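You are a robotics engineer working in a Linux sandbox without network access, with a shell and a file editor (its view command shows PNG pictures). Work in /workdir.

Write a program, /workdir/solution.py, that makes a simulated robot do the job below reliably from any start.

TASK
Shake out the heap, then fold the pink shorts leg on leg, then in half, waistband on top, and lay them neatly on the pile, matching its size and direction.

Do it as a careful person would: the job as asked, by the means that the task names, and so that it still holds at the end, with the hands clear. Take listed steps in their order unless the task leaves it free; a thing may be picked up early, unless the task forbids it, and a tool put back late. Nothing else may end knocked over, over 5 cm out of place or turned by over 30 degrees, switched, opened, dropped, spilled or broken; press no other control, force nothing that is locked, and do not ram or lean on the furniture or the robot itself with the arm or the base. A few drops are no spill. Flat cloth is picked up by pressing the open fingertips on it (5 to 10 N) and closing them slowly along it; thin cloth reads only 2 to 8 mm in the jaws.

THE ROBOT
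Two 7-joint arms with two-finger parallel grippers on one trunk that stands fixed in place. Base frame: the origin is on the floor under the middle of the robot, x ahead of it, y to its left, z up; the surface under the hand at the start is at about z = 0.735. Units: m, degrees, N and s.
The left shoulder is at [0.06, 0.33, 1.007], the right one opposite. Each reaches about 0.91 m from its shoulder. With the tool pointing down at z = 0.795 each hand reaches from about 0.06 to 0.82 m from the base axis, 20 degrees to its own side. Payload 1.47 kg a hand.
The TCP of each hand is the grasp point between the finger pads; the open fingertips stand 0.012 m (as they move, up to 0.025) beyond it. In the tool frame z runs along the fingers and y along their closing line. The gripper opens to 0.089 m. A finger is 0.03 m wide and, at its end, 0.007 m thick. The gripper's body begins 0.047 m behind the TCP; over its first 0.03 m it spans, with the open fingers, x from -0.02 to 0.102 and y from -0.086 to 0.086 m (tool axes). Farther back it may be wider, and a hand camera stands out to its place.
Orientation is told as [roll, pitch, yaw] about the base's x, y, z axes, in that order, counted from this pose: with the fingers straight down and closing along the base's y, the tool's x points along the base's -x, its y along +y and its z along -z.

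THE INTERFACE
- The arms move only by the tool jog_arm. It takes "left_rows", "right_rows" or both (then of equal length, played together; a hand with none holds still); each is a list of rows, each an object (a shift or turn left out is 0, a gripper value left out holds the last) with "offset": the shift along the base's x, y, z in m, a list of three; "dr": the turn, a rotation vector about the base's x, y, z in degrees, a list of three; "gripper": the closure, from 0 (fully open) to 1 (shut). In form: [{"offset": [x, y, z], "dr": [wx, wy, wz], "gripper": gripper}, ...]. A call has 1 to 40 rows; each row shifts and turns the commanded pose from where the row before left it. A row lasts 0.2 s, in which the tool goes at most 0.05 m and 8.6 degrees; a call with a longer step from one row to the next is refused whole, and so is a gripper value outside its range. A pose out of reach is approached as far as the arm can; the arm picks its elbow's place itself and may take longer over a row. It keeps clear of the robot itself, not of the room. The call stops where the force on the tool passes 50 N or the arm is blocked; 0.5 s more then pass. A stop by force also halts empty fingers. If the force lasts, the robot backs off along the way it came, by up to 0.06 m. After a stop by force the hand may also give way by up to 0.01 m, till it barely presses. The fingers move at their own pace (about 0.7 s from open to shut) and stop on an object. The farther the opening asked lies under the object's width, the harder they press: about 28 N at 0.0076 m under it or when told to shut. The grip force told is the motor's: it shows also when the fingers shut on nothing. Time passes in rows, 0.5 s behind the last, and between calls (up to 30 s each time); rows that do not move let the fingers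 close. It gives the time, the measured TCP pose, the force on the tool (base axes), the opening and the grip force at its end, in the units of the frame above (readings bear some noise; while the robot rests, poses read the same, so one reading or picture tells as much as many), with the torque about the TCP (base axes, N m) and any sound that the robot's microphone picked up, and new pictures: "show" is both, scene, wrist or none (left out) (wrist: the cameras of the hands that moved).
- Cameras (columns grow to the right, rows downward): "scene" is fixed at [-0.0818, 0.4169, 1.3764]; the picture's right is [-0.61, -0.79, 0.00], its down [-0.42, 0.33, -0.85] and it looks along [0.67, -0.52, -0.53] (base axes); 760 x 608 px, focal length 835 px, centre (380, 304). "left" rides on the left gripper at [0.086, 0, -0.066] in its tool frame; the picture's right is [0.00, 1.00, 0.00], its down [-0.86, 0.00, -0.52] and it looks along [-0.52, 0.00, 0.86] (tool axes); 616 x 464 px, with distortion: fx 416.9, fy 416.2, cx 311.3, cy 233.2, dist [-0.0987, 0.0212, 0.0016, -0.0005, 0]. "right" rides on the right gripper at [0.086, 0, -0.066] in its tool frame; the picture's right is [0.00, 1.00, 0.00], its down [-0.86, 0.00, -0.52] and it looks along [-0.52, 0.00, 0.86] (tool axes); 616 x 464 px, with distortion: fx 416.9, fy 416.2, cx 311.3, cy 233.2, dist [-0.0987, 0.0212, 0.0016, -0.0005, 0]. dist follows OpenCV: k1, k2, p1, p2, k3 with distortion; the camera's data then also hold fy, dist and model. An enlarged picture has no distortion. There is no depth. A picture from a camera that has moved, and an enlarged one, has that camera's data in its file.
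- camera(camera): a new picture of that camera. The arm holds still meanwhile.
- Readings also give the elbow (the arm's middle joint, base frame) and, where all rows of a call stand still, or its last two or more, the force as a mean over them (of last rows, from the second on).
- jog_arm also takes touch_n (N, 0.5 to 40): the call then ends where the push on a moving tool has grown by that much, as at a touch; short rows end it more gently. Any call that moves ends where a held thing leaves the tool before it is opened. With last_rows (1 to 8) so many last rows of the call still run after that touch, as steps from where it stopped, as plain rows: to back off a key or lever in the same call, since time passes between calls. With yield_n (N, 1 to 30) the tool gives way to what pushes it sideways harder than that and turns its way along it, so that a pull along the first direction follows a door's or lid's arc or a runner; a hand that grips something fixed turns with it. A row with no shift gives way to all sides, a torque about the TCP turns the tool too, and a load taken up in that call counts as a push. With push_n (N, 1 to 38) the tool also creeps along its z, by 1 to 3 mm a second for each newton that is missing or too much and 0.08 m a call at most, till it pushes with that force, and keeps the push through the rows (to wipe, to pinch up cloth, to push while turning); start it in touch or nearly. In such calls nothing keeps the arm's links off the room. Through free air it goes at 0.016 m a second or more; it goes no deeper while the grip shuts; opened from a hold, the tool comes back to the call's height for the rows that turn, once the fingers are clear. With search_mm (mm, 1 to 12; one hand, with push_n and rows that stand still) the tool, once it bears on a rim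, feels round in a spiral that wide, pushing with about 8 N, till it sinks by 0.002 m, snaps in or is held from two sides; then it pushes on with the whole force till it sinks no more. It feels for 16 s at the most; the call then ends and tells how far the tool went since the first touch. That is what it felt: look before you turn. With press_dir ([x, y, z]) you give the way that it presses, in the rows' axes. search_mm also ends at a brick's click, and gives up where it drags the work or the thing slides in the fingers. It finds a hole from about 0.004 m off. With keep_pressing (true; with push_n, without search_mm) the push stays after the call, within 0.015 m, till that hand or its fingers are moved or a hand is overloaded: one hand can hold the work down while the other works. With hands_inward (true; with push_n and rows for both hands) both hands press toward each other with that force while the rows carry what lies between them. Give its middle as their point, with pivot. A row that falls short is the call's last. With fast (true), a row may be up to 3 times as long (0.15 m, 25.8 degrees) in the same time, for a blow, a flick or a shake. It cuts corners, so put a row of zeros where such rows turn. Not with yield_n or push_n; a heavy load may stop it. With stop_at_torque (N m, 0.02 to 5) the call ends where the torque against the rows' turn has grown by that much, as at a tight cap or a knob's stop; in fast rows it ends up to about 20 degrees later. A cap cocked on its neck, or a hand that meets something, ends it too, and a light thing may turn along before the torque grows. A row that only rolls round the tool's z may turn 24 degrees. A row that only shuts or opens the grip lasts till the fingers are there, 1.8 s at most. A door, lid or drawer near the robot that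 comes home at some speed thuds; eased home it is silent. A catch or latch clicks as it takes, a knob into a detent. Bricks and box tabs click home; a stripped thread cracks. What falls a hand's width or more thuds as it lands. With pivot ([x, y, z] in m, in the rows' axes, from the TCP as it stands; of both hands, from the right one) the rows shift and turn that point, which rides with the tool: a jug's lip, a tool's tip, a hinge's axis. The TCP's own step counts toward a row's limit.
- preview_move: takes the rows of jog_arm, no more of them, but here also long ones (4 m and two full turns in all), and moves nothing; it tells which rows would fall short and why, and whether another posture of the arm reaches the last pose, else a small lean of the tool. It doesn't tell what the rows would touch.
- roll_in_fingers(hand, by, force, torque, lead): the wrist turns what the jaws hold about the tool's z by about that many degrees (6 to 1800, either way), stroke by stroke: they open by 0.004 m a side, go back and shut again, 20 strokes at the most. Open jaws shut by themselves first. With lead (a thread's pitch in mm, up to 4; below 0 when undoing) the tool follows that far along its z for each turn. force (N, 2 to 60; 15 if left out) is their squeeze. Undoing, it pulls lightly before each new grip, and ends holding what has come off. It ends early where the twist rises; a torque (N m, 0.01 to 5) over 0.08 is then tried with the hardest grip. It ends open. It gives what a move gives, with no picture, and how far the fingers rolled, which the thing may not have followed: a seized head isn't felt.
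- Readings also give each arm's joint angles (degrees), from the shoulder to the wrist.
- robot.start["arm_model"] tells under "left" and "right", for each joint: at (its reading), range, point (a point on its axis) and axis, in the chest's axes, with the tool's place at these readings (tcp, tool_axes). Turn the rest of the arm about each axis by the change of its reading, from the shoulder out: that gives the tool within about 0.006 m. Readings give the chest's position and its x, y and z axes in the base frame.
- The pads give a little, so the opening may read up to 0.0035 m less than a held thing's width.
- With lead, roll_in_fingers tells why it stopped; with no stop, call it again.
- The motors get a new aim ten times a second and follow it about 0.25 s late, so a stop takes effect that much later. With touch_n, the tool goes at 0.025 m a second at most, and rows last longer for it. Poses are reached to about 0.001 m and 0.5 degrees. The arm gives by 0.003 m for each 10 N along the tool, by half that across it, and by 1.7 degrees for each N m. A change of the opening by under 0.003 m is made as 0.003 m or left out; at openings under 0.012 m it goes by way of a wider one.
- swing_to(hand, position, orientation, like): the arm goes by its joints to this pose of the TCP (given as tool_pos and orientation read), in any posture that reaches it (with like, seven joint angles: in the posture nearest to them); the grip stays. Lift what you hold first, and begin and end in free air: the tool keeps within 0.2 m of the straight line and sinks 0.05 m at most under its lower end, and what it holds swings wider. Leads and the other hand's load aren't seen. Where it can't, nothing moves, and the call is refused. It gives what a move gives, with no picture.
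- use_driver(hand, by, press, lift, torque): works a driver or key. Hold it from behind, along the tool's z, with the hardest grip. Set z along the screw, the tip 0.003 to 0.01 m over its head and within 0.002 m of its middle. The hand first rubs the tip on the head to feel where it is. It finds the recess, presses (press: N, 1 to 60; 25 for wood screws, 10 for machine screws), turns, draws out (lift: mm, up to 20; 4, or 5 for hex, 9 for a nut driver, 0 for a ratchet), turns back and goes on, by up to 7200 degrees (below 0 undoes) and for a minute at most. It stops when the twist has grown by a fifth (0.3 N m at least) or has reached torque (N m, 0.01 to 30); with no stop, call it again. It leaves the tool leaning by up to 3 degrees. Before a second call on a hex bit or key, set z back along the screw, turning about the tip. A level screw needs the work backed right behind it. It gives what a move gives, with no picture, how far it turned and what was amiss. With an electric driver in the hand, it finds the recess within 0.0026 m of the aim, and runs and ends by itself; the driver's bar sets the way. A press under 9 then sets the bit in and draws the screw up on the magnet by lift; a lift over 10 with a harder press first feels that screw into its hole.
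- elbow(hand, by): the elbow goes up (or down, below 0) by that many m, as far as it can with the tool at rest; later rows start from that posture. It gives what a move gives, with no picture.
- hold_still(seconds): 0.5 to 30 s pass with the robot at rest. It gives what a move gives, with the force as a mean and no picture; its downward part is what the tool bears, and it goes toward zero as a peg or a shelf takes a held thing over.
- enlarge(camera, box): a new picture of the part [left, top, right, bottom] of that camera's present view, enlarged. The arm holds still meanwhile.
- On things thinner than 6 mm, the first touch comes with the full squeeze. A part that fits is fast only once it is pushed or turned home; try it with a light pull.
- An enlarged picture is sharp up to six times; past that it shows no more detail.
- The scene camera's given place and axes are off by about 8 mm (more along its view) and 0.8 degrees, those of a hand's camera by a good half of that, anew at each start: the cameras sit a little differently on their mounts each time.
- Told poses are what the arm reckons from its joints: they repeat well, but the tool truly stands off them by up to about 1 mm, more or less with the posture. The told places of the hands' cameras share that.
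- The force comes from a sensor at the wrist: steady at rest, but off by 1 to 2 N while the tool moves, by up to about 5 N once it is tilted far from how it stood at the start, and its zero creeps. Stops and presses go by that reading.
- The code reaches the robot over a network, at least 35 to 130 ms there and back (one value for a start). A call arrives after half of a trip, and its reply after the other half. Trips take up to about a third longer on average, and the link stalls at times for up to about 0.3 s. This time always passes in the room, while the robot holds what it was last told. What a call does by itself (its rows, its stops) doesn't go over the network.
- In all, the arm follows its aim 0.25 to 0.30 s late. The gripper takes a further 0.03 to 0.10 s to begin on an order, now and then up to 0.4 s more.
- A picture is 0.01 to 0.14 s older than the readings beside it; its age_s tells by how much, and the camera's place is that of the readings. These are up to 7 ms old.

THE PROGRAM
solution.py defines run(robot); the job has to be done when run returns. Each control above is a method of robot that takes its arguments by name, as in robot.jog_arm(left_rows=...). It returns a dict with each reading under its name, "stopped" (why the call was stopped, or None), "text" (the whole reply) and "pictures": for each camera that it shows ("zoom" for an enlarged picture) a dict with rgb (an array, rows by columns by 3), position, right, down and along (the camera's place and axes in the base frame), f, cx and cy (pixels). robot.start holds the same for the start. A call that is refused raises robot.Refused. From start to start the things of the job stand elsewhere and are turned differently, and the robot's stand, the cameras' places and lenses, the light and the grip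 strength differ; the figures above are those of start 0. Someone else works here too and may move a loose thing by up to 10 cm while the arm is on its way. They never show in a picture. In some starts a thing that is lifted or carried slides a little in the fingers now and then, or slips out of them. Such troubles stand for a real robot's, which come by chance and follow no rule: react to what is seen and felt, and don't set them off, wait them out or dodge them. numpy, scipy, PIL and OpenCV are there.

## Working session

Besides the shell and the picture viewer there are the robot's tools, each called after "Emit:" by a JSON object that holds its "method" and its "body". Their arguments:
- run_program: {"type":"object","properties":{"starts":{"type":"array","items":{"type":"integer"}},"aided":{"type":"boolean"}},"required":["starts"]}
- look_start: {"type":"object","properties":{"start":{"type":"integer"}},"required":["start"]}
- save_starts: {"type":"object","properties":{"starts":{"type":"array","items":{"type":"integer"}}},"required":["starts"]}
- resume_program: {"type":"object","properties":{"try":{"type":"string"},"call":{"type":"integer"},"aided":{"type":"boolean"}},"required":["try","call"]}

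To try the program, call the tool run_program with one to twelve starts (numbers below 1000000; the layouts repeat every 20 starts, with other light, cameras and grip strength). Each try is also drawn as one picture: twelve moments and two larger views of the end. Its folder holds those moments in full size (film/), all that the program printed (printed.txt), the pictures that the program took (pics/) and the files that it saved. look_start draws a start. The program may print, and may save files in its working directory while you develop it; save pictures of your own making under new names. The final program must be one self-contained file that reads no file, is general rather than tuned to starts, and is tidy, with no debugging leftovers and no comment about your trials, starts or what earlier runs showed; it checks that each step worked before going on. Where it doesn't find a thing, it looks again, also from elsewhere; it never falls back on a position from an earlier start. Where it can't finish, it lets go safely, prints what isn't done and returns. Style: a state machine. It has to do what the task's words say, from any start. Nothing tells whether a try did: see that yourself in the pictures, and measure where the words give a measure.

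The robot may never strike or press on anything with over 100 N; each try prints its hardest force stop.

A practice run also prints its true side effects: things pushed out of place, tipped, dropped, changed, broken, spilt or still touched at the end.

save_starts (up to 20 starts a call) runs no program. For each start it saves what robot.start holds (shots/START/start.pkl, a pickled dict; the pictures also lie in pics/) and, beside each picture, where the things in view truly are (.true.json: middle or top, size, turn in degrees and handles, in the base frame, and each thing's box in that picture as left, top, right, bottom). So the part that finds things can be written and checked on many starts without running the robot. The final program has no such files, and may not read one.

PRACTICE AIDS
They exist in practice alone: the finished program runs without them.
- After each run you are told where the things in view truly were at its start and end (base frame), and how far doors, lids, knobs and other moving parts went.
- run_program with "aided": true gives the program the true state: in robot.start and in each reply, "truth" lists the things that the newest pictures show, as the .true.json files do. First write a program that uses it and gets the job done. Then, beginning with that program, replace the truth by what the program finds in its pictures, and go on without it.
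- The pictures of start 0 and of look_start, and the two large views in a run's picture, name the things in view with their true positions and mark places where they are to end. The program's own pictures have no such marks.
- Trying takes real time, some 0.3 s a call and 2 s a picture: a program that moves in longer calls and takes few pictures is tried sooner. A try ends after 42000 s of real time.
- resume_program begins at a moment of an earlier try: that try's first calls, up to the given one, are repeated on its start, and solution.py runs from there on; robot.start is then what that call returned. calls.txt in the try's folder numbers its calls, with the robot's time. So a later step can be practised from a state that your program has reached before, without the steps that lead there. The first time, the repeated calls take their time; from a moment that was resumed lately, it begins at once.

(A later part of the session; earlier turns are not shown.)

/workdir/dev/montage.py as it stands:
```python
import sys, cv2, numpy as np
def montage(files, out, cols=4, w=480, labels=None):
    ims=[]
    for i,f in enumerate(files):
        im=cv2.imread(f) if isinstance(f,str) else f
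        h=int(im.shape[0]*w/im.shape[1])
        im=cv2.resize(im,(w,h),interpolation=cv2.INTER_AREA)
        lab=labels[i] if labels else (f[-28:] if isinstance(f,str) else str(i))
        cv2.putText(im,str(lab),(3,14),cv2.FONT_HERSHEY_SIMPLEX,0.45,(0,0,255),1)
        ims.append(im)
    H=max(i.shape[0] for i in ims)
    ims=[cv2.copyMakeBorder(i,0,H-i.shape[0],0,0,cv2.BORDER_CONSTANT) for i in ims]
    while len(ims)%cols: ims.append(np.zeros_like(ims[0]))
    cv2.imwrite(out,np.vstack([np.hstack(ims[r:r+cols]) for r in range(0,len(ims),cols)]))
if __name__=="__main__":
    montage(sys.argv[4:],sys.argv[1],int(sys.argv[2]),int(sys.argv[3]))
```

View /tmp/m.jpg

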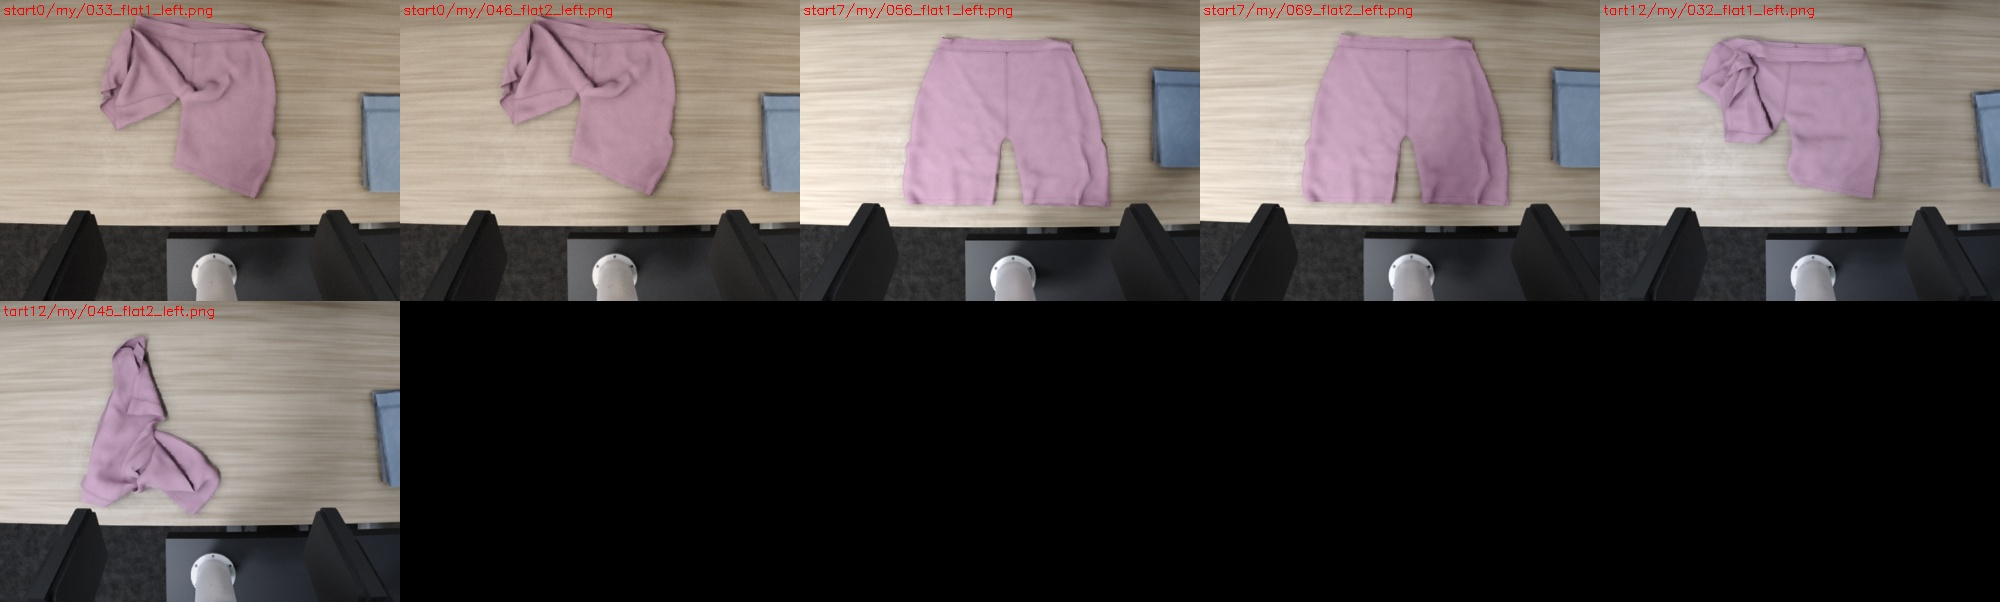

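```bash
cd /workdir; grep -h '^    !' runs/006_start*/log.txt | sed -E 's/[0-9.]+/N/g' | sort | uniq -c | sort -rn | head -12; sed -n '/^#24 /,/^#26 /p' runs/006_start14/log.txt | cut -c1-190; sed -n '/^#50 /,/^#63 /p' runs/006_start7/log.txt | grep -v truth | grep -v ' pic ' | cut -c1-170
python3 dev/montage.py /tmp/m.jpg 6 330 $(for s in 11 14 3 5 10; do ls runs/006_start$s/my/*{state_left,held_right}.png | sort | head -6; done)
```

```text
     23     ! left hand out of reach, approached as far as the arm can: row N (row N: the arm is stretched; short by N m and N degrees)
      2     ! right hand out of reach, approached as far as the arm can: row N (row N: the arm is stretched; short by N m and N degrees)
#24 pic right real=1002
    truth [[0.372, 0.261, 1.005], [0.467, 0.182, 1.294], [0.416, 0.208, 1.357], [0.451, 0.24, 1.409]] [0.505, 0.178, 1.371] 0.09 1.454
#25 turn t=46.0 real=1062 
    l [0.4395, 0.2497, 1.4478] [150, 30, 0] w 0.0092 F [0.2, 0.3, -3.0] q [22, 8, -4, 21, -9, 120, -19] e [0.15, 0.3, 1.29]
    r [0.4199, -0.1198, 1.0498] [-180, 0, 0] w 0.0888 F [-0.4, 0.0, 0.1] q [20, -12, 9, 116, 1, 76, 28] e [0.05, -0.33, 1.3]
    truth [[0.368, 0.217, 0.996], [0.489, 0.185, 1.295], [0.438, 0.179, 1.368], [0.452, 0.233, 1.409]] [0.53, 0.202, 1.378] 0.1 1.457
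#26 strip t=46.8 real=1085 
#50 lift2 t=82.3 real=1873 
    l [0.3602, 0.4907, 1.2578] [90, 14, 0] w 0.0031 F [0.9, -0.2, -1.6] q [13, -32, -26, 96, -10, 98, -103] e [-0.05, 0.38, 1.28]
    r [0.3589, 0.1907, 1.2598] [-270, 15, 25] w 0.0108 F [0.2, 0.3, -1.4] q [-63, -27, 94, 66, 37, 81, 132] e [0.05, -0.18, 1.27]
#51 taut t=85.1 real=1916 STOP stopped in row 11 (left hand): the force on the tool changed by as much as was asked; the commanded pose now l
    l [0.3595, 0.5348, 1.2593] [90, 15, 0] w 0.0031 F [-0.2, -1.2, -0.8] q [13, -29, -32, 92, -10, 97, -109] e [-0.03, 0.38, 1.28]
    r [0.3592, 0.1909, 1.2596] [-270, 15, 25] w 0.0108 F [-0.2, 0.4, -0.7] q [-63, -27, 94, 66, 36, 81, 132] e [0.04, -0.18, 1.27]
#52 shake t=87.0 real=1945 
    l [0.3635, 0.5171, 1.2472] [89, 15, 0] w 0.0031 F [0.4, -2.3, -1.0] q [13, -31, -29, 97, -11, 96, -107] e [-0.04, 0.38, 1.28]
    r [0.3647, 0.1773, 1.2491] [-270, 15, 25] w 0.0108 F [1.5, -1.1, -1.2] q [-56, -25, 90, 72, 34, 77, 131] e [0.04, -0.2, 1.27]
#53 lay t=92.6 real=2033 
    l [0.6853, 0.5231, 0.7759] [90, 26, 0] w 0.0031 F [-0.3, -0.8, 1.5] q [7, 43, -27, 101, 62, 24, -153] e [0.29, 0.32, 1.19]
    r [0.6847, 0.1824, 0.7735] [-270, 25, 20] w 0.0108 F [-0.6, -0.2, 1.5] q [-117, -76, 132, 54, 67, 36, 101] e [0.23, -0.09, 1.04]
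#54 release t=95.6 real=2065 
    l [0.7248, 0.5231, 0.8698] [90, 26, 0] w 0.0353 F [-0.1, 0.1, 0.0] q [11, 40, -36, 92, 50, 37, -139] e [0.28, 0.32, 1.2]
    r [0.7047, 0.182, 0.8672] [-270, 25, 20] w 0.036 F [0.2, -0.6, 1.1] q [-120, -72, 127, 47, 62, 46, 106] e [0.24, -0.1, 1.07]
#55 away t=97.6 real=2069 
    l [0.4504, 0.5002, 1.0007] [180, 0, 0] w 0.0353 F [0.3, -0.4, 0.2] q [80, 27, -114, 120, 25, 73, -44] e [0.13, 0.22, 1.28]
    r [0.42, -0.1201, 1.0499] [-180, 0, 0] w 0.036 F [-0.4, -0.7, 0.5] q [-35, -24, 54, 115, 20, 79, 12] e [0.01, -0.24, 1.29]
#56 flat1 t=99.8 real=2074 
    l [0.3713, 0.3596, 1.3889] [180, 31, 0] w 0.0888 F [-0.1, -0.1, -0.1] q [100, 37, -159, 78, 43, 112, -35] e [0.05, 0.19, 1.27]
    r [0.4198, -0.1197, 1.05] [-180, 0, 0] w 0.036 F [-0.2, -0.3, 0.1] q [-36, -24, 55, 115, 20, 79, 13] e [0.01, -0.24, 1.29]
#61 pinchA t=104.1 real=2085 
    l [0.6988, 0.5015, 0.8605] [272, 0, 0] w 0.0497 F [0.2, -0.1, 0.2] q [20, 67, -72, 66, 62, 84, 50] e [0.34, 0.28, 1.11]
    r [0.694, 0.1722, 0.8637] [-269, 1, 39] w 0.0499 F [0.3, -1.0, 0.1] q [22, 79, 42, 25, -7, 59, 116] e [0.32, -0.19, 1.02]
    ! right hand out of reach, approached as far as the arm can: row 7 (row 7: the arm is stretched; short by 0.01 m and 2.0 degrees)
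#62 pinchC t=106.3 real=2090 
    l [0.6778, 0.5009, 0.8551] [272, 0, 0] w 0.0 F [0.1, -0.1, 0.4] q [25, 65, -73, 74, 61, 82, 47] e [0.33, 0.26, 1.11]
    r [0.6729, 0.1757, 0.8599] [-269, 1, 39] w 0.0 F [0.2, -1.3, 0.3] q [14, 69, 43, 48, -7, 47, 118] e [0.33, -0.22, 1.07]
#63 lift2 t=109.5 real=2097 
```

View /tmp/m.jpg

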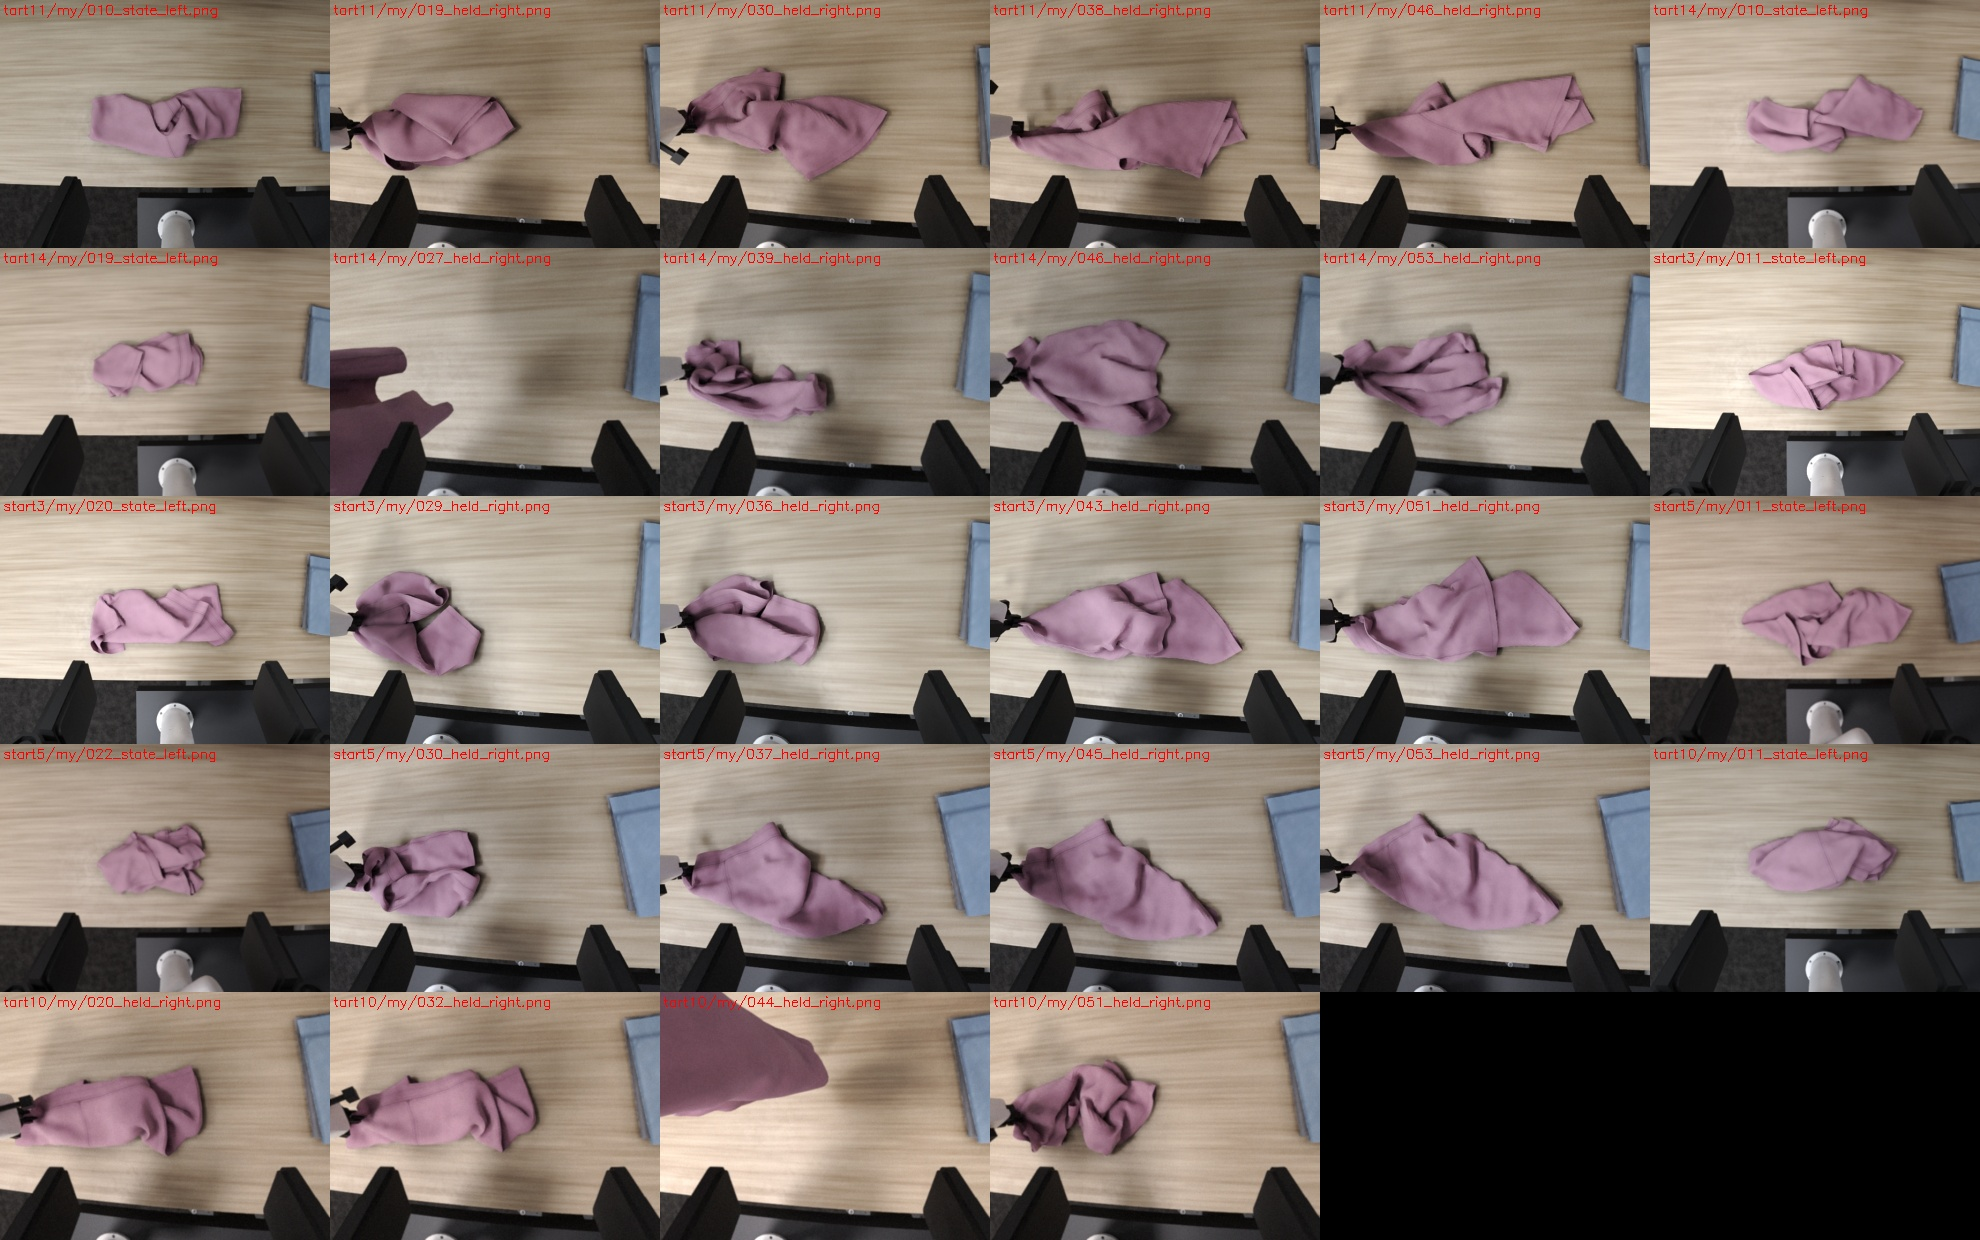

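```bash
cd /workdir; ls; ls dev runs; cat dev/base.py
```

```text
dev
pics
runs
shots
solution.py
start0
dev:
base.py
brief.py
e1.py
e2.py
e3.py
e4.py
geo.py
kin.py
mock.py
montage.py

runs:
002_start7
003_start0
004_start0
004_start1
004_start2
004_start3
005_start0
005_start1
005_start10
005_start11
005_start12
005_start2
005_start3
005_start7
006_start0
006_start1
006_start10
006_start11
006_start12
006_start13
006_start14
006_start2
006_start3
006_start4
006_start5
006_start7
import os, time, json, pickle
import numpy as np
import cv2
from scipy.spatial.transform import Rotation as Rot

R0 = np.diag([-1.0, 1.0, -1.0])
TABLE = 0.735
L, R = 'left', 'right'
def A(*v): return np.array(v, float)
def unit(v): v = np.array(v, float); return v / (np.linalg.norm(v) + 1e-12)
def rpy(r=0, p=0, y=0): return Rot.from_euler('xyz', [r, p, y], degrees=True).as_matrix() @ R0
def P(x, y, z, yaw=180, tx=0, ty=0): return A(x, y, z, yaw, tx, ty)
def rot_of(q): return (Rot.from_rotvec([q[5], -q[4], 0], degrees=True) * Rot.from_euler('z', q[3], degrees=True)).as_matrix() @ R0
def pose_of(p, M, near):
    z = M[:, 2]; t = np.degrees(np.arccos(np.clip(-z[2], -1, 1))) * unit(z[:2])
    Y = Rot.from_rotvec([t[1], -t[0], 0], degrees=True).as_matrix().T @ M @ R0
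    yaw = np.degrees(np.arctan2(Y[1, 0], Y[0, 0]))
    return A(*p, near + (yaw - near + 180) % 360 - 180, *t)
CAM_P = A(0.086, 0, -0.066)
CAM_R = np.column_stack([A(0, 1, 0), A(-0.8563, 0, -0.5165), A(-0.5165, 0, 0.8563)])
def cam_pose(pos, along, down, near):
    along = unit(along); down = np.array(down, float); down = unit(down - along * (down @ along))
    M = np.column_stack([np.cross(down, along), down, along]) @ CAM_R.T
    return pose_of(np.array(pos, float) - M @ CAM_P, M, near)
def tip(w):
    s = (0.0355 - (0.089 - w) / 2) / 0.055
    return 0.012 + 0.055 * (np.sqrt(1 - s * s) - 0.764)
def K(p): return np.array([[p['f'], 0, p['cx']], [0, p.get('fy', p['f']), p['cy']], [0, 0, 1.]])
def RC(p): return np.column_stack([p['right'], p['down'], p['along']])
def rays(p, uv):
    n = cv2.undistortPoints(np.array(uv, float).reshape(-1, 1, 2), K(p), np.array(p.get('dist', [0] * 5), float)).reshape(-1, 2)
    return np.c_[n, np.ones(len(n))] @ RC(p).T
def hit(p, uv, val=TABLE, axis=2):
    d = rays(p, uv); o = np.array(p['position']); return o + d * ((val - o[axis]) / d[:, axis])[:, None]
def proj(p, X):
    c = (np.array(X, float).reshape(-1, 3) - p['position']) @ RC(p)
    x, y = c[:, 0] / np.maximum(c[:, 2], 1e-3), c[:, 1] / np.maximum(c[:, 2], 1e-3)
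    k1, k2, p1, p2, _ = p.get('dist', [0] * 5); r = x * x + y * y; k = 1 + k1 * r + k2 * r * r
    return np.c_[p['cx'] + p['f'] * (x * k + 2 * p1 * x * y + p2 * (r + 2 * x * x)), p['cy'] + p.get('fy', p['f']) * (y * k + 2 * p2 * x * y + p1 * (r + 2 * y * y))]
def pink(rgb):
    f = cv2.GaussianBlur(rgb, (0, 0), 0.8).astype(np.float32) + 4
    return ((np.log(f[..., 2] / f[..., 1]) + 0.6 * np.log(f[..., 0] / f[..., 1]) > 0.15) & (f[..., 0] > 0.97 * f[..., 2]) & (f[..., 0] > 40) & (f[..., 0] > 1.1 * f[..., 1])).astype(np.uint8)

class Bot:
    def __init__(s, robot):
        s.r = robot; s.last = dict(robot.start); s.t0 = time.time(); s.n = 0; s.truth = None; s.k = 0
        s.f = open('log.txt', 'a', buffering=1); os.makedirs('my', exist_ok=True)
        s.start = int(os.getcwd().split('start')[-1].split('_')[0]) if 'start' in os.getcwd() else -1
        s.yaw = {L: s.last['left_joint angles'][6] + 160, R: -s.last['right_joint angles'][6] - 160}
        s.note(robot.start)
    def log(s, *a): print(*a, file=s.f)
    def pos(s, h): return np.array(s.last[h + '_tool_pos'], float)
    def rot(s, h): return rpy(*s.last[h + '_orientation'])
    def pose(s, h): return pose_of(s.pos(h), s.rot(h), s.yaw[h])
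    def width(s, h): return s.last[h + '_grip_width']
    def force(s, h): return np.array(s.last[h + '_wrist_force'], float)
    def note(s, res):
        for th in res.get('truth') or []:
            if 'pink' in th.get('name', ''):
                s.truth = th; s.log('    truth', th['own_corners'], th['neck'], th['lies_open'], th['top_z'])
    def take(s, res, tag=''):
        s.last.update(res); s.n += 1; D = s.last
        s.log('#%d %s t=%.1f real=%.0f' % (s.n, tag, D['t'], time.time() - s.t0), 'STOP ' + str(res['stopped'])[:110] if res.get('stopped') else '')
        for h in (L, R):
            s.log('   ', h[0], D[h + '_tool_pos'], s.pose(h)[3:].round().astype(int).tolist(), 'w', D[h + '_grip_width'], 'F', D[h + '_wrist_force'], 'q', [int(q) for q in D[h + '_joint angles']], 'e', np.round(D[h + '_elbow'], 2).tolist())
        for line in res['text'].split('\n'):
            if ': [' not in line and not line.startswith(('t:', 'left_', 'right_', 'stop', 'truth', 'pictures')): s.log('    !', line[:200])
        s.note(res)
        for cam, p in (res.get('pictures') or {}).items(): s.save(p, tag + '_' + cam)
        return res
    def save(s, p, tag):
        name = 'my/%03d_%s' % (s.n, tag.replace(' ', '-'))
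        cv2.imwrite(name + '.png', p['rgb'][:, :, ::-1])
        d = {k: np.array(v).tolist() for k, v in p.items() if k != 'rgb'}
        d['truth'] = s.truth; d['hands'] = {h: s.pose(h).tolist() + [s.width(h)] for h in (L, R)}
        json.dump(d, open(name + '.json', 'w'))
    def jog(s, tag='', **kw): return s.take(s.r.jog_arm(**kw), tag)
    def play(s, tracks, grips=None, tag='', show=None, **kw):
        rows = {}; fast = False
        for h, tr in tracks.items():
            p, M = s.pos(h), s.rot(h); out = []
            for i, q in enumerate(tr):
                Q = rot_of(q); w = Rot.from_matrix(Q @ M.T).as_rotvec(degrees=True); d = q[:3] - p
                row = {'offset': d.round(5).tolist(), 'dr': w.round(3).tolist()}
                fast |= bool(np.linalg.norm(d) > 0.0499 or np.linalg.norm(w) > 8.55)
                if grips and h in grips and grips[h][i] is not None: row['gripper'] = float(grips[h][i])
                out.append(row); p, M = q[:3], Q
            rows[h + '_rows'] = out
        N = len(out)
        if fast: kw['fast'] = True
        for i in range(0, N, 40):
            k2 = dict(kw)
            if show and i + 40 >= N: k2['show'] = show
            for h, tr in tracks.items(): s.yaw[h] = tr[min(i + 39, N - 1)][3]
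            res = s.jog(tag, **{k: v[i:i + 40] for k, v in rows.items()}, **k2)
            if res.get('stopped'): break
        return res
    def path(s, left=None, right=None, step=0.048, g=None, **kw):
        ways = {h: [s.pose(h)] + list(w) for h, w in ((L, left), (R, right)) if w is not None}
        m = len(next(iter(ways.values()))) - 1
        steps = step if isinstance(step, (list, tuple)) else [step] * m
        tracks = {h: [] for h in ways}
        for i in range(m):
            turn = 8.2 if steps[i] < 0.05 else min(24, steps[i] * 220)
            n = 1
            for w in ways.values():
                d = w[i + 1] - w[i]
                n = max(n, int(np.ceil(np.linalg.norm(d[:3]) / steps[i])), int(np.ceil(np.linalg.norm(d[3:]) / turn)))
            for h, w in ways.items(): tracks[h] += [w[i] + (w[i + 1] - w[i]) * (k + 1) / n for k in range(n)]
        grips = {h: [v] * len(tracks[h]) for h, v in (g or {}).items()}
        return s.play(tracks, grips, **kw)
    def go(s, h, *way, g=None, **kw): return s.path(**{h: way}, g=None if g is None else {h: g}, **kw)
    def up(s, h, dz, dx=0, dy=0): return s.pose(h) + A(dx, dy, dz, 0, 0, 0)
    def grip(s, hs, g, **kw): return s.jog('grip', **{h + '_rows': [{'gripper': g}] for h in ([hs] if isinstance(hs, str) else hs)}, **kw)
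    def pic(s, cam, tag='pic', box=None):
        res = s.r.camera(camera=cam) if box is None else s.r.enlarge(camera=cam, box=[int(v) for v in box])
        s.n += 1; s.log('#%d pic %s real=%.0f' % (s.n, cam, time.time() - s.t0)); s.note(res)
        p = next(iter(res['pictures'].values())); s.save(p, tag + '_' + cam)
        return p
    def pinch(s, jobs, w=0.06, push=7, anchor=True, z0=0.86, floor=TABLE, tag='pinch', n=7):
        """jobs: hand -> (outer pad place, inward direction[, yaw near, tilt])"""
        g = 1 - w / 0.089; way = {}; rows = {}
        for h, (xy, d, *more) in jobs.items():
            d = unit(d); c = np.array(xy) + d * w / 2
            near = more[0] if more else (180 if h == L else -180)
            yaw = near + (np.degrees(np.arctan2(d[1], d[0])) - near) % 180 - 90
            rad = c - A(0.06, 0.33 if h == L else -0.33); e = A(-d[1], d[0]); k = e @ unit(rad)
            t = e * np.sign(k) * np.clip((np.linalg.norm(rad) - 0.68) * 260 / max(abs(k), 0.4), 0, 40)
            a = np.radians(np.linalg.norm(t)); c = c - unit(t) * 0.02 * np.sin(a)
            z = floor + 0.025 * np.cos(a) + 0.013 * np.sin(a)
            way[h] = [P(*c, z0, yaw, *t), P(*c, z + 0.012, yaw, *t)]
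            rows[h + '_rows'] = [{'gripper': float(v), 'offset': [*(d * (w / 2 - 0.004) / n * anchor), 0]} for v in np.linspace(g, 1, n + 1)[1:]] + [{'gripper': 1.0}]
        s.path(**way, g={h: g for h in jobs}, step=[0.1, 0.045], tag=tag + 'A')
        return s.jog(tag + 'C', **rows, push_n=push)
    def survey(s, h, tag, pose=None, res=0.0007):
        if pose is None: pose = top(L, 0.41, 0.36, 1.49) if h == L else cam_pose([0.42, 0.08, 1.27], [0, 0.2, -1], [-1, 0, 0], -180)
        s.go(h, pose, step=0.12, g=0, show='wrist', tag=tag)
        p = s.last['pictures'][h]; m = cv2.morphologyEx(pink(p['rgb']), cv2.MORPH_OPEN, np.ones((3, 3)))
        if m.any():
            v, u = np.nonzero(m); bw = 616 * res * p['f'] / (p['position'][2] - TABLE); bh = bw * 0.75
            def spans(a, b, size, lim):
                a, b = max(a - 12, 0), min(b + 12, lim); k = int(np.ceil((b - a - 16) / (size - 16)))
                return np.clip(np.linspace(a, b - size, k) if k > 1 else [(a + b - size) / 2], 0, lim - size)
            for x in spans(u.min(), u.max(), bw, 616):
                for y in spans(v.min(), v.max(), bh, 464):
                    if m[int(y):int(y + bh), int(x):int(x + bw)].any(): s.pic(h, 'tile', [x, y, x + bw, y + bh])
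        return p, hit(p, np.argwhere(m)[:, ::-1], 0.742)[:, :2] if m.any() else np.zeros((0, 2))
def top(h, x, y, z): return cam_pose([x, y, z], [0, 0, -1], [-1, 0, 0], 180 if h == L else -180)
```

```bash
cd /workdir; cat dev/e4.py; cat dev/mock.py; cat dev/geo.py; cat dev/brief.py; cat dev/montage.py
```

```text
PARK = P(0.42, -0.12, 1.05, -180)
def corners(b): return np.array(b.truth['own_corners'])
def band_grip(b, i, X, out):
    c = corners(b); p = c[i, :2]; n = np.array(b.truth['neck'])[:2]
    if np.linalg.norm(n - p) > 0.14:
        e = unit(n - p); d = A(-e[1], e[0]); d *= np.sign(d @ (c[3 - i, :2] - p))
        return p + e * 0.02 - d * out, d
    near = X[np.linalg.norm(X - p, axis=1) < 0.06]
    d = unit(near.mean(0) - p) if len(near) else A(1, 0)
    return p - d * out, d
def hang(b, yaw):
    b.go(L, b.up(L, 0.06), P(0.44, 0.25, 1.15, yaw, 10), P(0.44, 0.25, 1.45, yaw, 40), step=[0.04, 0.1, 0.1], show='scene', tag='lift')
    b.pic(R, 'hang')
def strip(b, yaw, end=0.62):
    b.go(L, P(0.42, 0.0, 1.43, yaw, 35, -20), P(0.42, 0.1, 1.33, yaw, 30, -10), P(0.42, end, 0.8 + max(0, 0.62 - end), yaw), step=[0.1, 0.08, 0.08], tag='strip')
def release(b, hs, d=None):
    tr = {h: [b.pose(h)] * 2 + [b.pose(h) + A(*((d[h] if d else A(0, 0)) * k), z, 0, 0, 0) for k, z in ((0.015, 0.003), (0.03, 0.015), (0.04, 0.05), (0.04, 0.095))] for h in hs}
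    b.play(tr, {h: [0.6] * 6 for h in hs}, tag='release')
def lay(b, var, yl, yr):
    yc = 0.35
    b.path(left=[b.up(L, 0.05), P(0.4, yc + 0.14, 1.0, yl), P(0.36, yc + 0.14, 1.26, yl, 15)], right=[b.up(R, 0.05), P(0.4, yc - 0.16, 1.0, yr), P(0.36, yc - 0.16, 1.26, yr, 15, 25)], step=[0.04, 0.09, 0.09], tag='lift2')
    b.path(left=[b.up(L, 0, 0, 0.09)], step=0.005, touch_n=2.5, tag='taut')
    half = (b.pos(L)[1] - b.pos(R)[1]) / 2 - 0.002
    def both(x, z, tx, ty): return P(x, yc + half, z, yl, tx, 0), P(x, yc - half, z, yr, tx, ty)
    a, c = both(0.36, 1.25, 15, 25)
    dd = [A(0.06, 0, -0.04, 0, 0, 0), A(0, 0, 0, 0, 0, 0)] * 3
    b.play({L: [a + d for d in dd], R: [c + d for d in dd]}, show='scene', tag='shake')
    way = [both(0.22, 1.23, 10, 25), both(0.30, 1.14, 10, 22), both(0.62, 0.83, 18, 18), both(0.69, 0.772, 25, 20)]
    b.path(left=[w[0] for w in way], right=[w[1] for w in way], step=[0.07, 0.12, 0.12, 0.05] if var else [0.045, 0.04, 0.045, 0.04], tag='lay')
    release(b, [L, R], {L: A(1, 0), R: A(1, 0) * 0.5})
    b.path(left=[P(0.45, 0.5, 1.0, 180)], right=[PARK], step=0.12, tag='away')
def side_yaw(b, h, d_in, want):
    """yaw that turns the inward band direction to 'want', kept in range"""
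    y = b.pose(h)[3] + np.degrees(np.arctan2(want[1], want[0]) - np.arctan2(d_in[1], d_in[0]))
    return y % 360 if h == L else -(-y % 360)
def run(robot):
    b = Bot(robot); k = [0, 11, 14, 1, 2, 3, 4, 5, 7, 10, 12, 13].index(b.start)
    w = [0.05, 0.07][k % 2]; out = [0.004, -0.01][k // 2 % 2]
    b.log('VARIANT', w, out)
    b.path(left=[P(0.42, 0.33, 1.05, 90), top(L, 0.45, 0.2, 1.25)], right=[P(0.42, -0.15, 1.05, -90), PARK], step=0.1, tag='init')
    p, X = b.survey(L, 'heap', top(L, 0.45, 0.2, 1.25))
    d = unit([1, 0.3]); e = X[np.argmax(X @ d)]
    b.pinch({L: (e + d * 0.005, -d)}, w=0.07, anchor=False)
    hang(b, 180); strip(b, 180, 0.55); release(b, [L])
    got = False
    for rnd in range(4):
        p, X = b.survey(L, 'state'); c = corners(b)
        pr = proj(p, c[2:]); i = 2 + int(np.argmax([c[j, 2] - 0.2 * np.min([np.linalg.norm(X - c[j, :2] - 0.0, axis=1).min(), 1]) + 0.02 * (1 - np.mean(np.linalg.norm(X - c[j, :2], axis=1) < 0.04) * len(X) / 1500) for j in (2, 3)]))
        xy, d = band_grip(b, i, X, out)
        e = np.array(b.truth['neck'])[:2] - c[i, :2]
        b.pinch({L: (xy, d)}, w=w); yaw = b.pose(L)[3]; yl = side_yaw(b, L, e, A(0, -1))
        hang(b, yaw)
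        if np.linalg.norm(corners(b)[i] - b.pos(L)) < 0.08: got = True; break
        strip(b, yaw + (90 if yaw < 180 else -90), 0.55); release(b, [L])
    if not got: return
    got = False
    for rnd in range(4):
        c = corners(b); off = c[5 - i, :2] - c[:, :2].mean(0)
        yaw = 180 + (b.pose(L)[3] + (-90 - np.degrees(np.arctan2(off[1], off[0]))) + 50 * rnd) % 360 - 180
        yaw = float(np.clip(yaw, 45, 290))
        b.go(L, P(0.44, 0.25, 1.45, yaw, 30), step=0.08, tag='turn')
        b.go(L, P(0.42, 0.0, 1.42, yaw, 30, -20), P(0.42, 0.1, 1.3, yaw, 25, -10), P(0.42, 0.56, 0.79, yaw), step=[0.1, 0.08, 0.08], tag='strip')
        p, X = b.survey(R, 'held'); c = corners(b)
        if np.linalg.norm(c[5 - i, :2] - A(0.06, -0.33)) < 0.75:
            xy, d = band_grip(b, 5 - i, X, out)
            e = np.array(b.truth['neck'])[:2] - c[5 - i, :2]
            b.pinch({R: (xy, d)}, w=w); yr = side_yaw(b, R, e, A(0, 1))
            b.go(R, b.up(R, 0.08, -0.02, -0.01), show='wrist', tag='check')
            if np.linalg.norm(corners(b)[5 - i] - b.pos(R)) < 0.07: got = True; break
            release(b, [R])
        b.go(R, PARK, step=0.12); hang(b, b.pose(L)[3])
    if not got: return
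    lay(b, k // 4 % 2, 90 if yl < 180 else 270, -90 if yr > -180 else -270)
    p, X = b.survey(L, 'flat1'); c = corners(b)
    iL = 2 + int(c[3, 1] > c[2, 1])
    jl, jr = band_grip(b, iL, X, out), band_grip(b, 5 - iL, X, out)
    b.pinch({L: (*jl, 250), R: (*jr, -250)}, w=w)
    lay(b, 1 - k // 4 % 2, 270, -270)
    p, X = b.survey(L, 'flat2')
"""Offline stand-in: kinematics only, to catch coding slips and check reach/clearance."""
import sys, pickle, json, numpy as np, os
sys.path.insert(0,'/workdir/dev')
from scipy.spatial.transform import Rotation as Rot
from kin import M
R0=np.diag([-1.,1,-1])
def fkj(h,q):
    m=M[h]; R=np.eye(3); t=np.array([0,0,1.007]); pts=[]; ax=[]
    for p,a,q0,qi in zip(m['point'],m['axis'],m['at'],q):
        p=np.array(p); a=np.array(a)/np.linalg.norm(a); pts.append(R@p+t); ax.append(R@a)
        th=np.radians(qi-q0); Kx=np.array([[0,-a[2],a[1]],[a[2],0,-a[0]],[-a[1],a[0],0]]); r=np.eye(3)+np.sin(th)*Kx+(1-np.cos(th))*Kx@Kx
        t=R@(p-r@p)+t; R=R@r
    return np.array(pts),np.array(ax),R@np.array(m['tcp'])+t,R@np.array(m['tool_axes']).T
def ik(h,q,p,Q,it=40):
    q=np.array(q,float); lo,hi=np.array(M[h]['range']).T
    for _ in range(it):
        pts,ax,t,R=fkj(h,q); e=np.r_[p-t,0.3*Rot.from_matrix(Q@R.T).as_rotvec()]
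        if np.linalg.norm(e)<2e-4: break
        J=np.vstack([np.cross(ax,t-pts).T,0.3*ax.T]); dq=np.degrees(J.T@np.linalg.solve(J@J.T+4e-4*np.eye(6),e))
        q=np.clip(q+dq*min(1,10/np.abs(dq).max()),lo,hi)
    return q,np.linalg.norm(e),pts
class Mock:
    class Refused(Exception): pass
    def __init__(s,st):
        s.start=pickle.load(open(f'/workdir/shots/{st}/start.pkl','rb')); s.start['truth']=json.load(open(f'/workdir/shots/{st}/pics/000_scene.true.json'))['things']
        s.d=dict(s.start); s.n=0; s.T={}
        s.p={h:np.array(s.d[h+'_tool_pos']) for h in ('left','right')}; s.R={h:Rot.from_euler('xyz',s.d[h+'_orientation'],degrees=True).as_matrix()@R0 for h in s.p}; s.q={h:s.d[h+'_joint angles'] for h in s.p}
    def jog_arm(s,left_rows=None,right_rows=None,fast=False,show=None,**kw):
        s.n+=1; bad={}
        for h,rows in (('left',left_rows),('right',right_rows)):
            if rows is None: continue
            assert 1<=len(rows)<=40
            for i,r in enumerate(rows):
                d=np.array(r.get('offset',[0,0,0])); w=np.array(r.get('dr',[0,0,0])); k=3 if fast else 1
                assert np.linalg.norm(d)<=0.05*k and np.linalg.norm(w)<=8.6*k,(s.n,r)
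                s.p[h]=s.p[h]+d; s.R[h]=Rot.from_rotvec(w,degrees=True).as_matrix()@s.R[h]
                s.q[h],e,pts=ik(h,s.q[h],s.p[h],s.R[h])
                if e>0.003: bad[h+' reach']=(i,round(e,3),s.p[h].round(2),s.q[h].round())
                for x in (pts[5],pts[6],pts[5]+(pts[6]-pts[5])@s.R[h][:,:2]@s.R[h][:,:2].T,s.p[h]+s.R[h]@[0.086,0,-0.066]):
                    if np.hypot(max(0.62-x[0],0),max(1.33-x[2],x[2]-1.37,0))<0.075: bad[h+' shelf']=(i,x.round(2))
                if pts[3][1]<-0.40: bad[h+' elbow']=(i,pts[3].round(2))
                if 'gripper' in r: s.d[h+'_grip_width']=max(0.004,0.089*(1-r['gripper']))
            s.T[h]=s.p[h]; s.d[h+'_tool_pos']=s.p[h].round(4).tolist(); s.d[h+'_orientation']=Rot.from_matrix(s.R[h]@R0).as_euler('xyz',degrees=True).round(1).tolist(); s.d[h+'_joint angles']=list(s.q[h]); s.d[h+'_elbow']=pts[3].tolist()
        s.d['t']+=0.5+0.2*len(left_rows or right_rows)
        if bad: print(s.n,bad)
        r=dict(s.d); r['text']=''; r['pictures']={c:s.pict(c) for c in ('left','right')} if show else {}
        return r
    def pict(s,c):
        p=dict(s.start['pictures'][c]); im=np.full((464,616,3),(190,170,140),np.uint8); im[200:260,250:360]=(190,130,160); p['rgb']=im
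        if c!='scene':
            C=s.R[c]@np.column_stack([[0,1,0],[-0.8563,0,-0.5165],[-0.5165,0,0.8563]]); p.update(position=s.p[c]+s.R[c]@[0.086,0,-0.066],right=C[:,0],down=C[:,1],along=C[:,2])
        return p
    def camera(s,camera): s.n+=1; return {'pictures':{camera:s.pict(camera)},'text':''}
    def enlarge(s,camera,box): s.n+=1; return {'pictures':{'zoom':s.pict(camera)},'text':''}
if __name__=='__main__':
    src=open('/workdir/solution.py').read()
    for st in sys.argv[1:]:
        os.makedirs(f'/tmp/mock_start{st}',exist_ok=True); os.chdir(f'/tmp/mock_start{st}'); os.system('rm -rf log.txt my')
        g={}; exec(compile(src,'solution.py','exec'),g); m=Mock(int(st)%20); g['run'](m); print('start',st,'t',m.d['t'],'calls',m.n)
import json, numpy as np, cv2
def load(path):
    p=json.load(open(path[:-4]+'.json')); p['rgb']=cv2.imread(path)[:,:,::-1].copy(); return p
def K(p): return np.array([[p['f'],0,p['cx']],[0,p.get('fy',p['f']),p['cy']],[0,0,1.]])
def RC(p): return np.column_stack([p['right'],p['down'],p['along']])
def rays(p,uv):
    uv=np.array(uv,float).reshape(-1,1,2)
    n=cv2.undistortPoints(uv,K(p),np.array(p.get('dist',[0]*5),float)).reshape(-1,2)
    return np.c_[n,np.ones(len(n))]@RC(p).T
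def hit(p,uv,axis,val):
    d=rays(p,uv); o=np.array(p['position']); return o+d*((val-o[axis])/d[:,axis])[:,None]
def proj(p,X):
    c=(np.array(X,float).reshape(-1,3)-p['position'])@RC(p)
    return cv2.projectPoints(c,np.zeros(3),np.zeros(3),K(p),np.array(p.get('dist',[0]*5),float))[0].reshape(-1,2)
import sys,re,ast,numpy as np
pat=sys.argv[1]
for f in sys.argv[2:]:
    print('==',f)
    blocks=re.split(r'\n(?=#)',open(f+'/log.txt').read())
    for bl in blocks:
        ls=bl.split('\n'); head=ls[0]
        ex=[l for l in ls[1:] if not l.startswith('    ')and l]
        if re.search(pat,head) or 'STOP' in head and 'as much as' not in head:
            o=re.sub(r' real=\d+','',head)[:90]
            for l in ls[1:]:
                m=re.match(r'    ([lr]) (\[.*?\]) (\[.*?\]) w (\S+) F (\[.*?\])',l)
                if m and float(m[4])<0.03:
                    p=np.array(ast.literal_eval(m[2])); o+=' |%s %.3f %.3f %.3f w%.1f'%(m[1],*p,float(m[4])*1000)
                    t=[x for x in ls if x.startswith('    truth')]
                    if t:
                        c=np.array(ast.literal_eval(re.search(r'\[\[.*?\]\]',t[0])[0])); o+=' d'+str(np.round(np.linalg.norm(c-p,axis=1)*100).astype(int).tolist())
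            print(o)
        for l in ex: print('   ',l[:200])
import sys, cv2, numpy as np
def montage(files, out, cols=4, w=480, labels=None):
    ims=[]
    for i,f in enumerate(files):
        im=cv2.imread(f) if isinstance(f,str) else f
        h=int(im.shape[0]*w/im.shape[1])
        im=cv2.resize(im,(w,h),interpolation=cv2.INTER_AREA)
        lab=labels[i] if labels else (f[-28:] if isinstance(f,str) else str(i))
        cv2.putText(im,str(lab),(3,14),cv2.FONT_HERSHEY_SIMPLEX,0.45,(0,0,255),1)
        ims.append(im)
    H=max(i.shape[0] for i in ims)
    ims=[cv2.copyMakeBorder(i,0,H-i.shape[0],0,0,cv2.BORDER_CONSTANT) for i in ims]
    while len(ims)%cols: ims.append(np.zeros_like(ims[0]))
    cv2.imwrite(out,np.vstack([np.hstack(ims[r:r+cols]) for r in range(0,len(ims),cols)]))
if __name__=="__main__":
    montage(sys.argv[4:],sys.argv[1],int(sys.argv[2]),int(sys.argv[3]))
```

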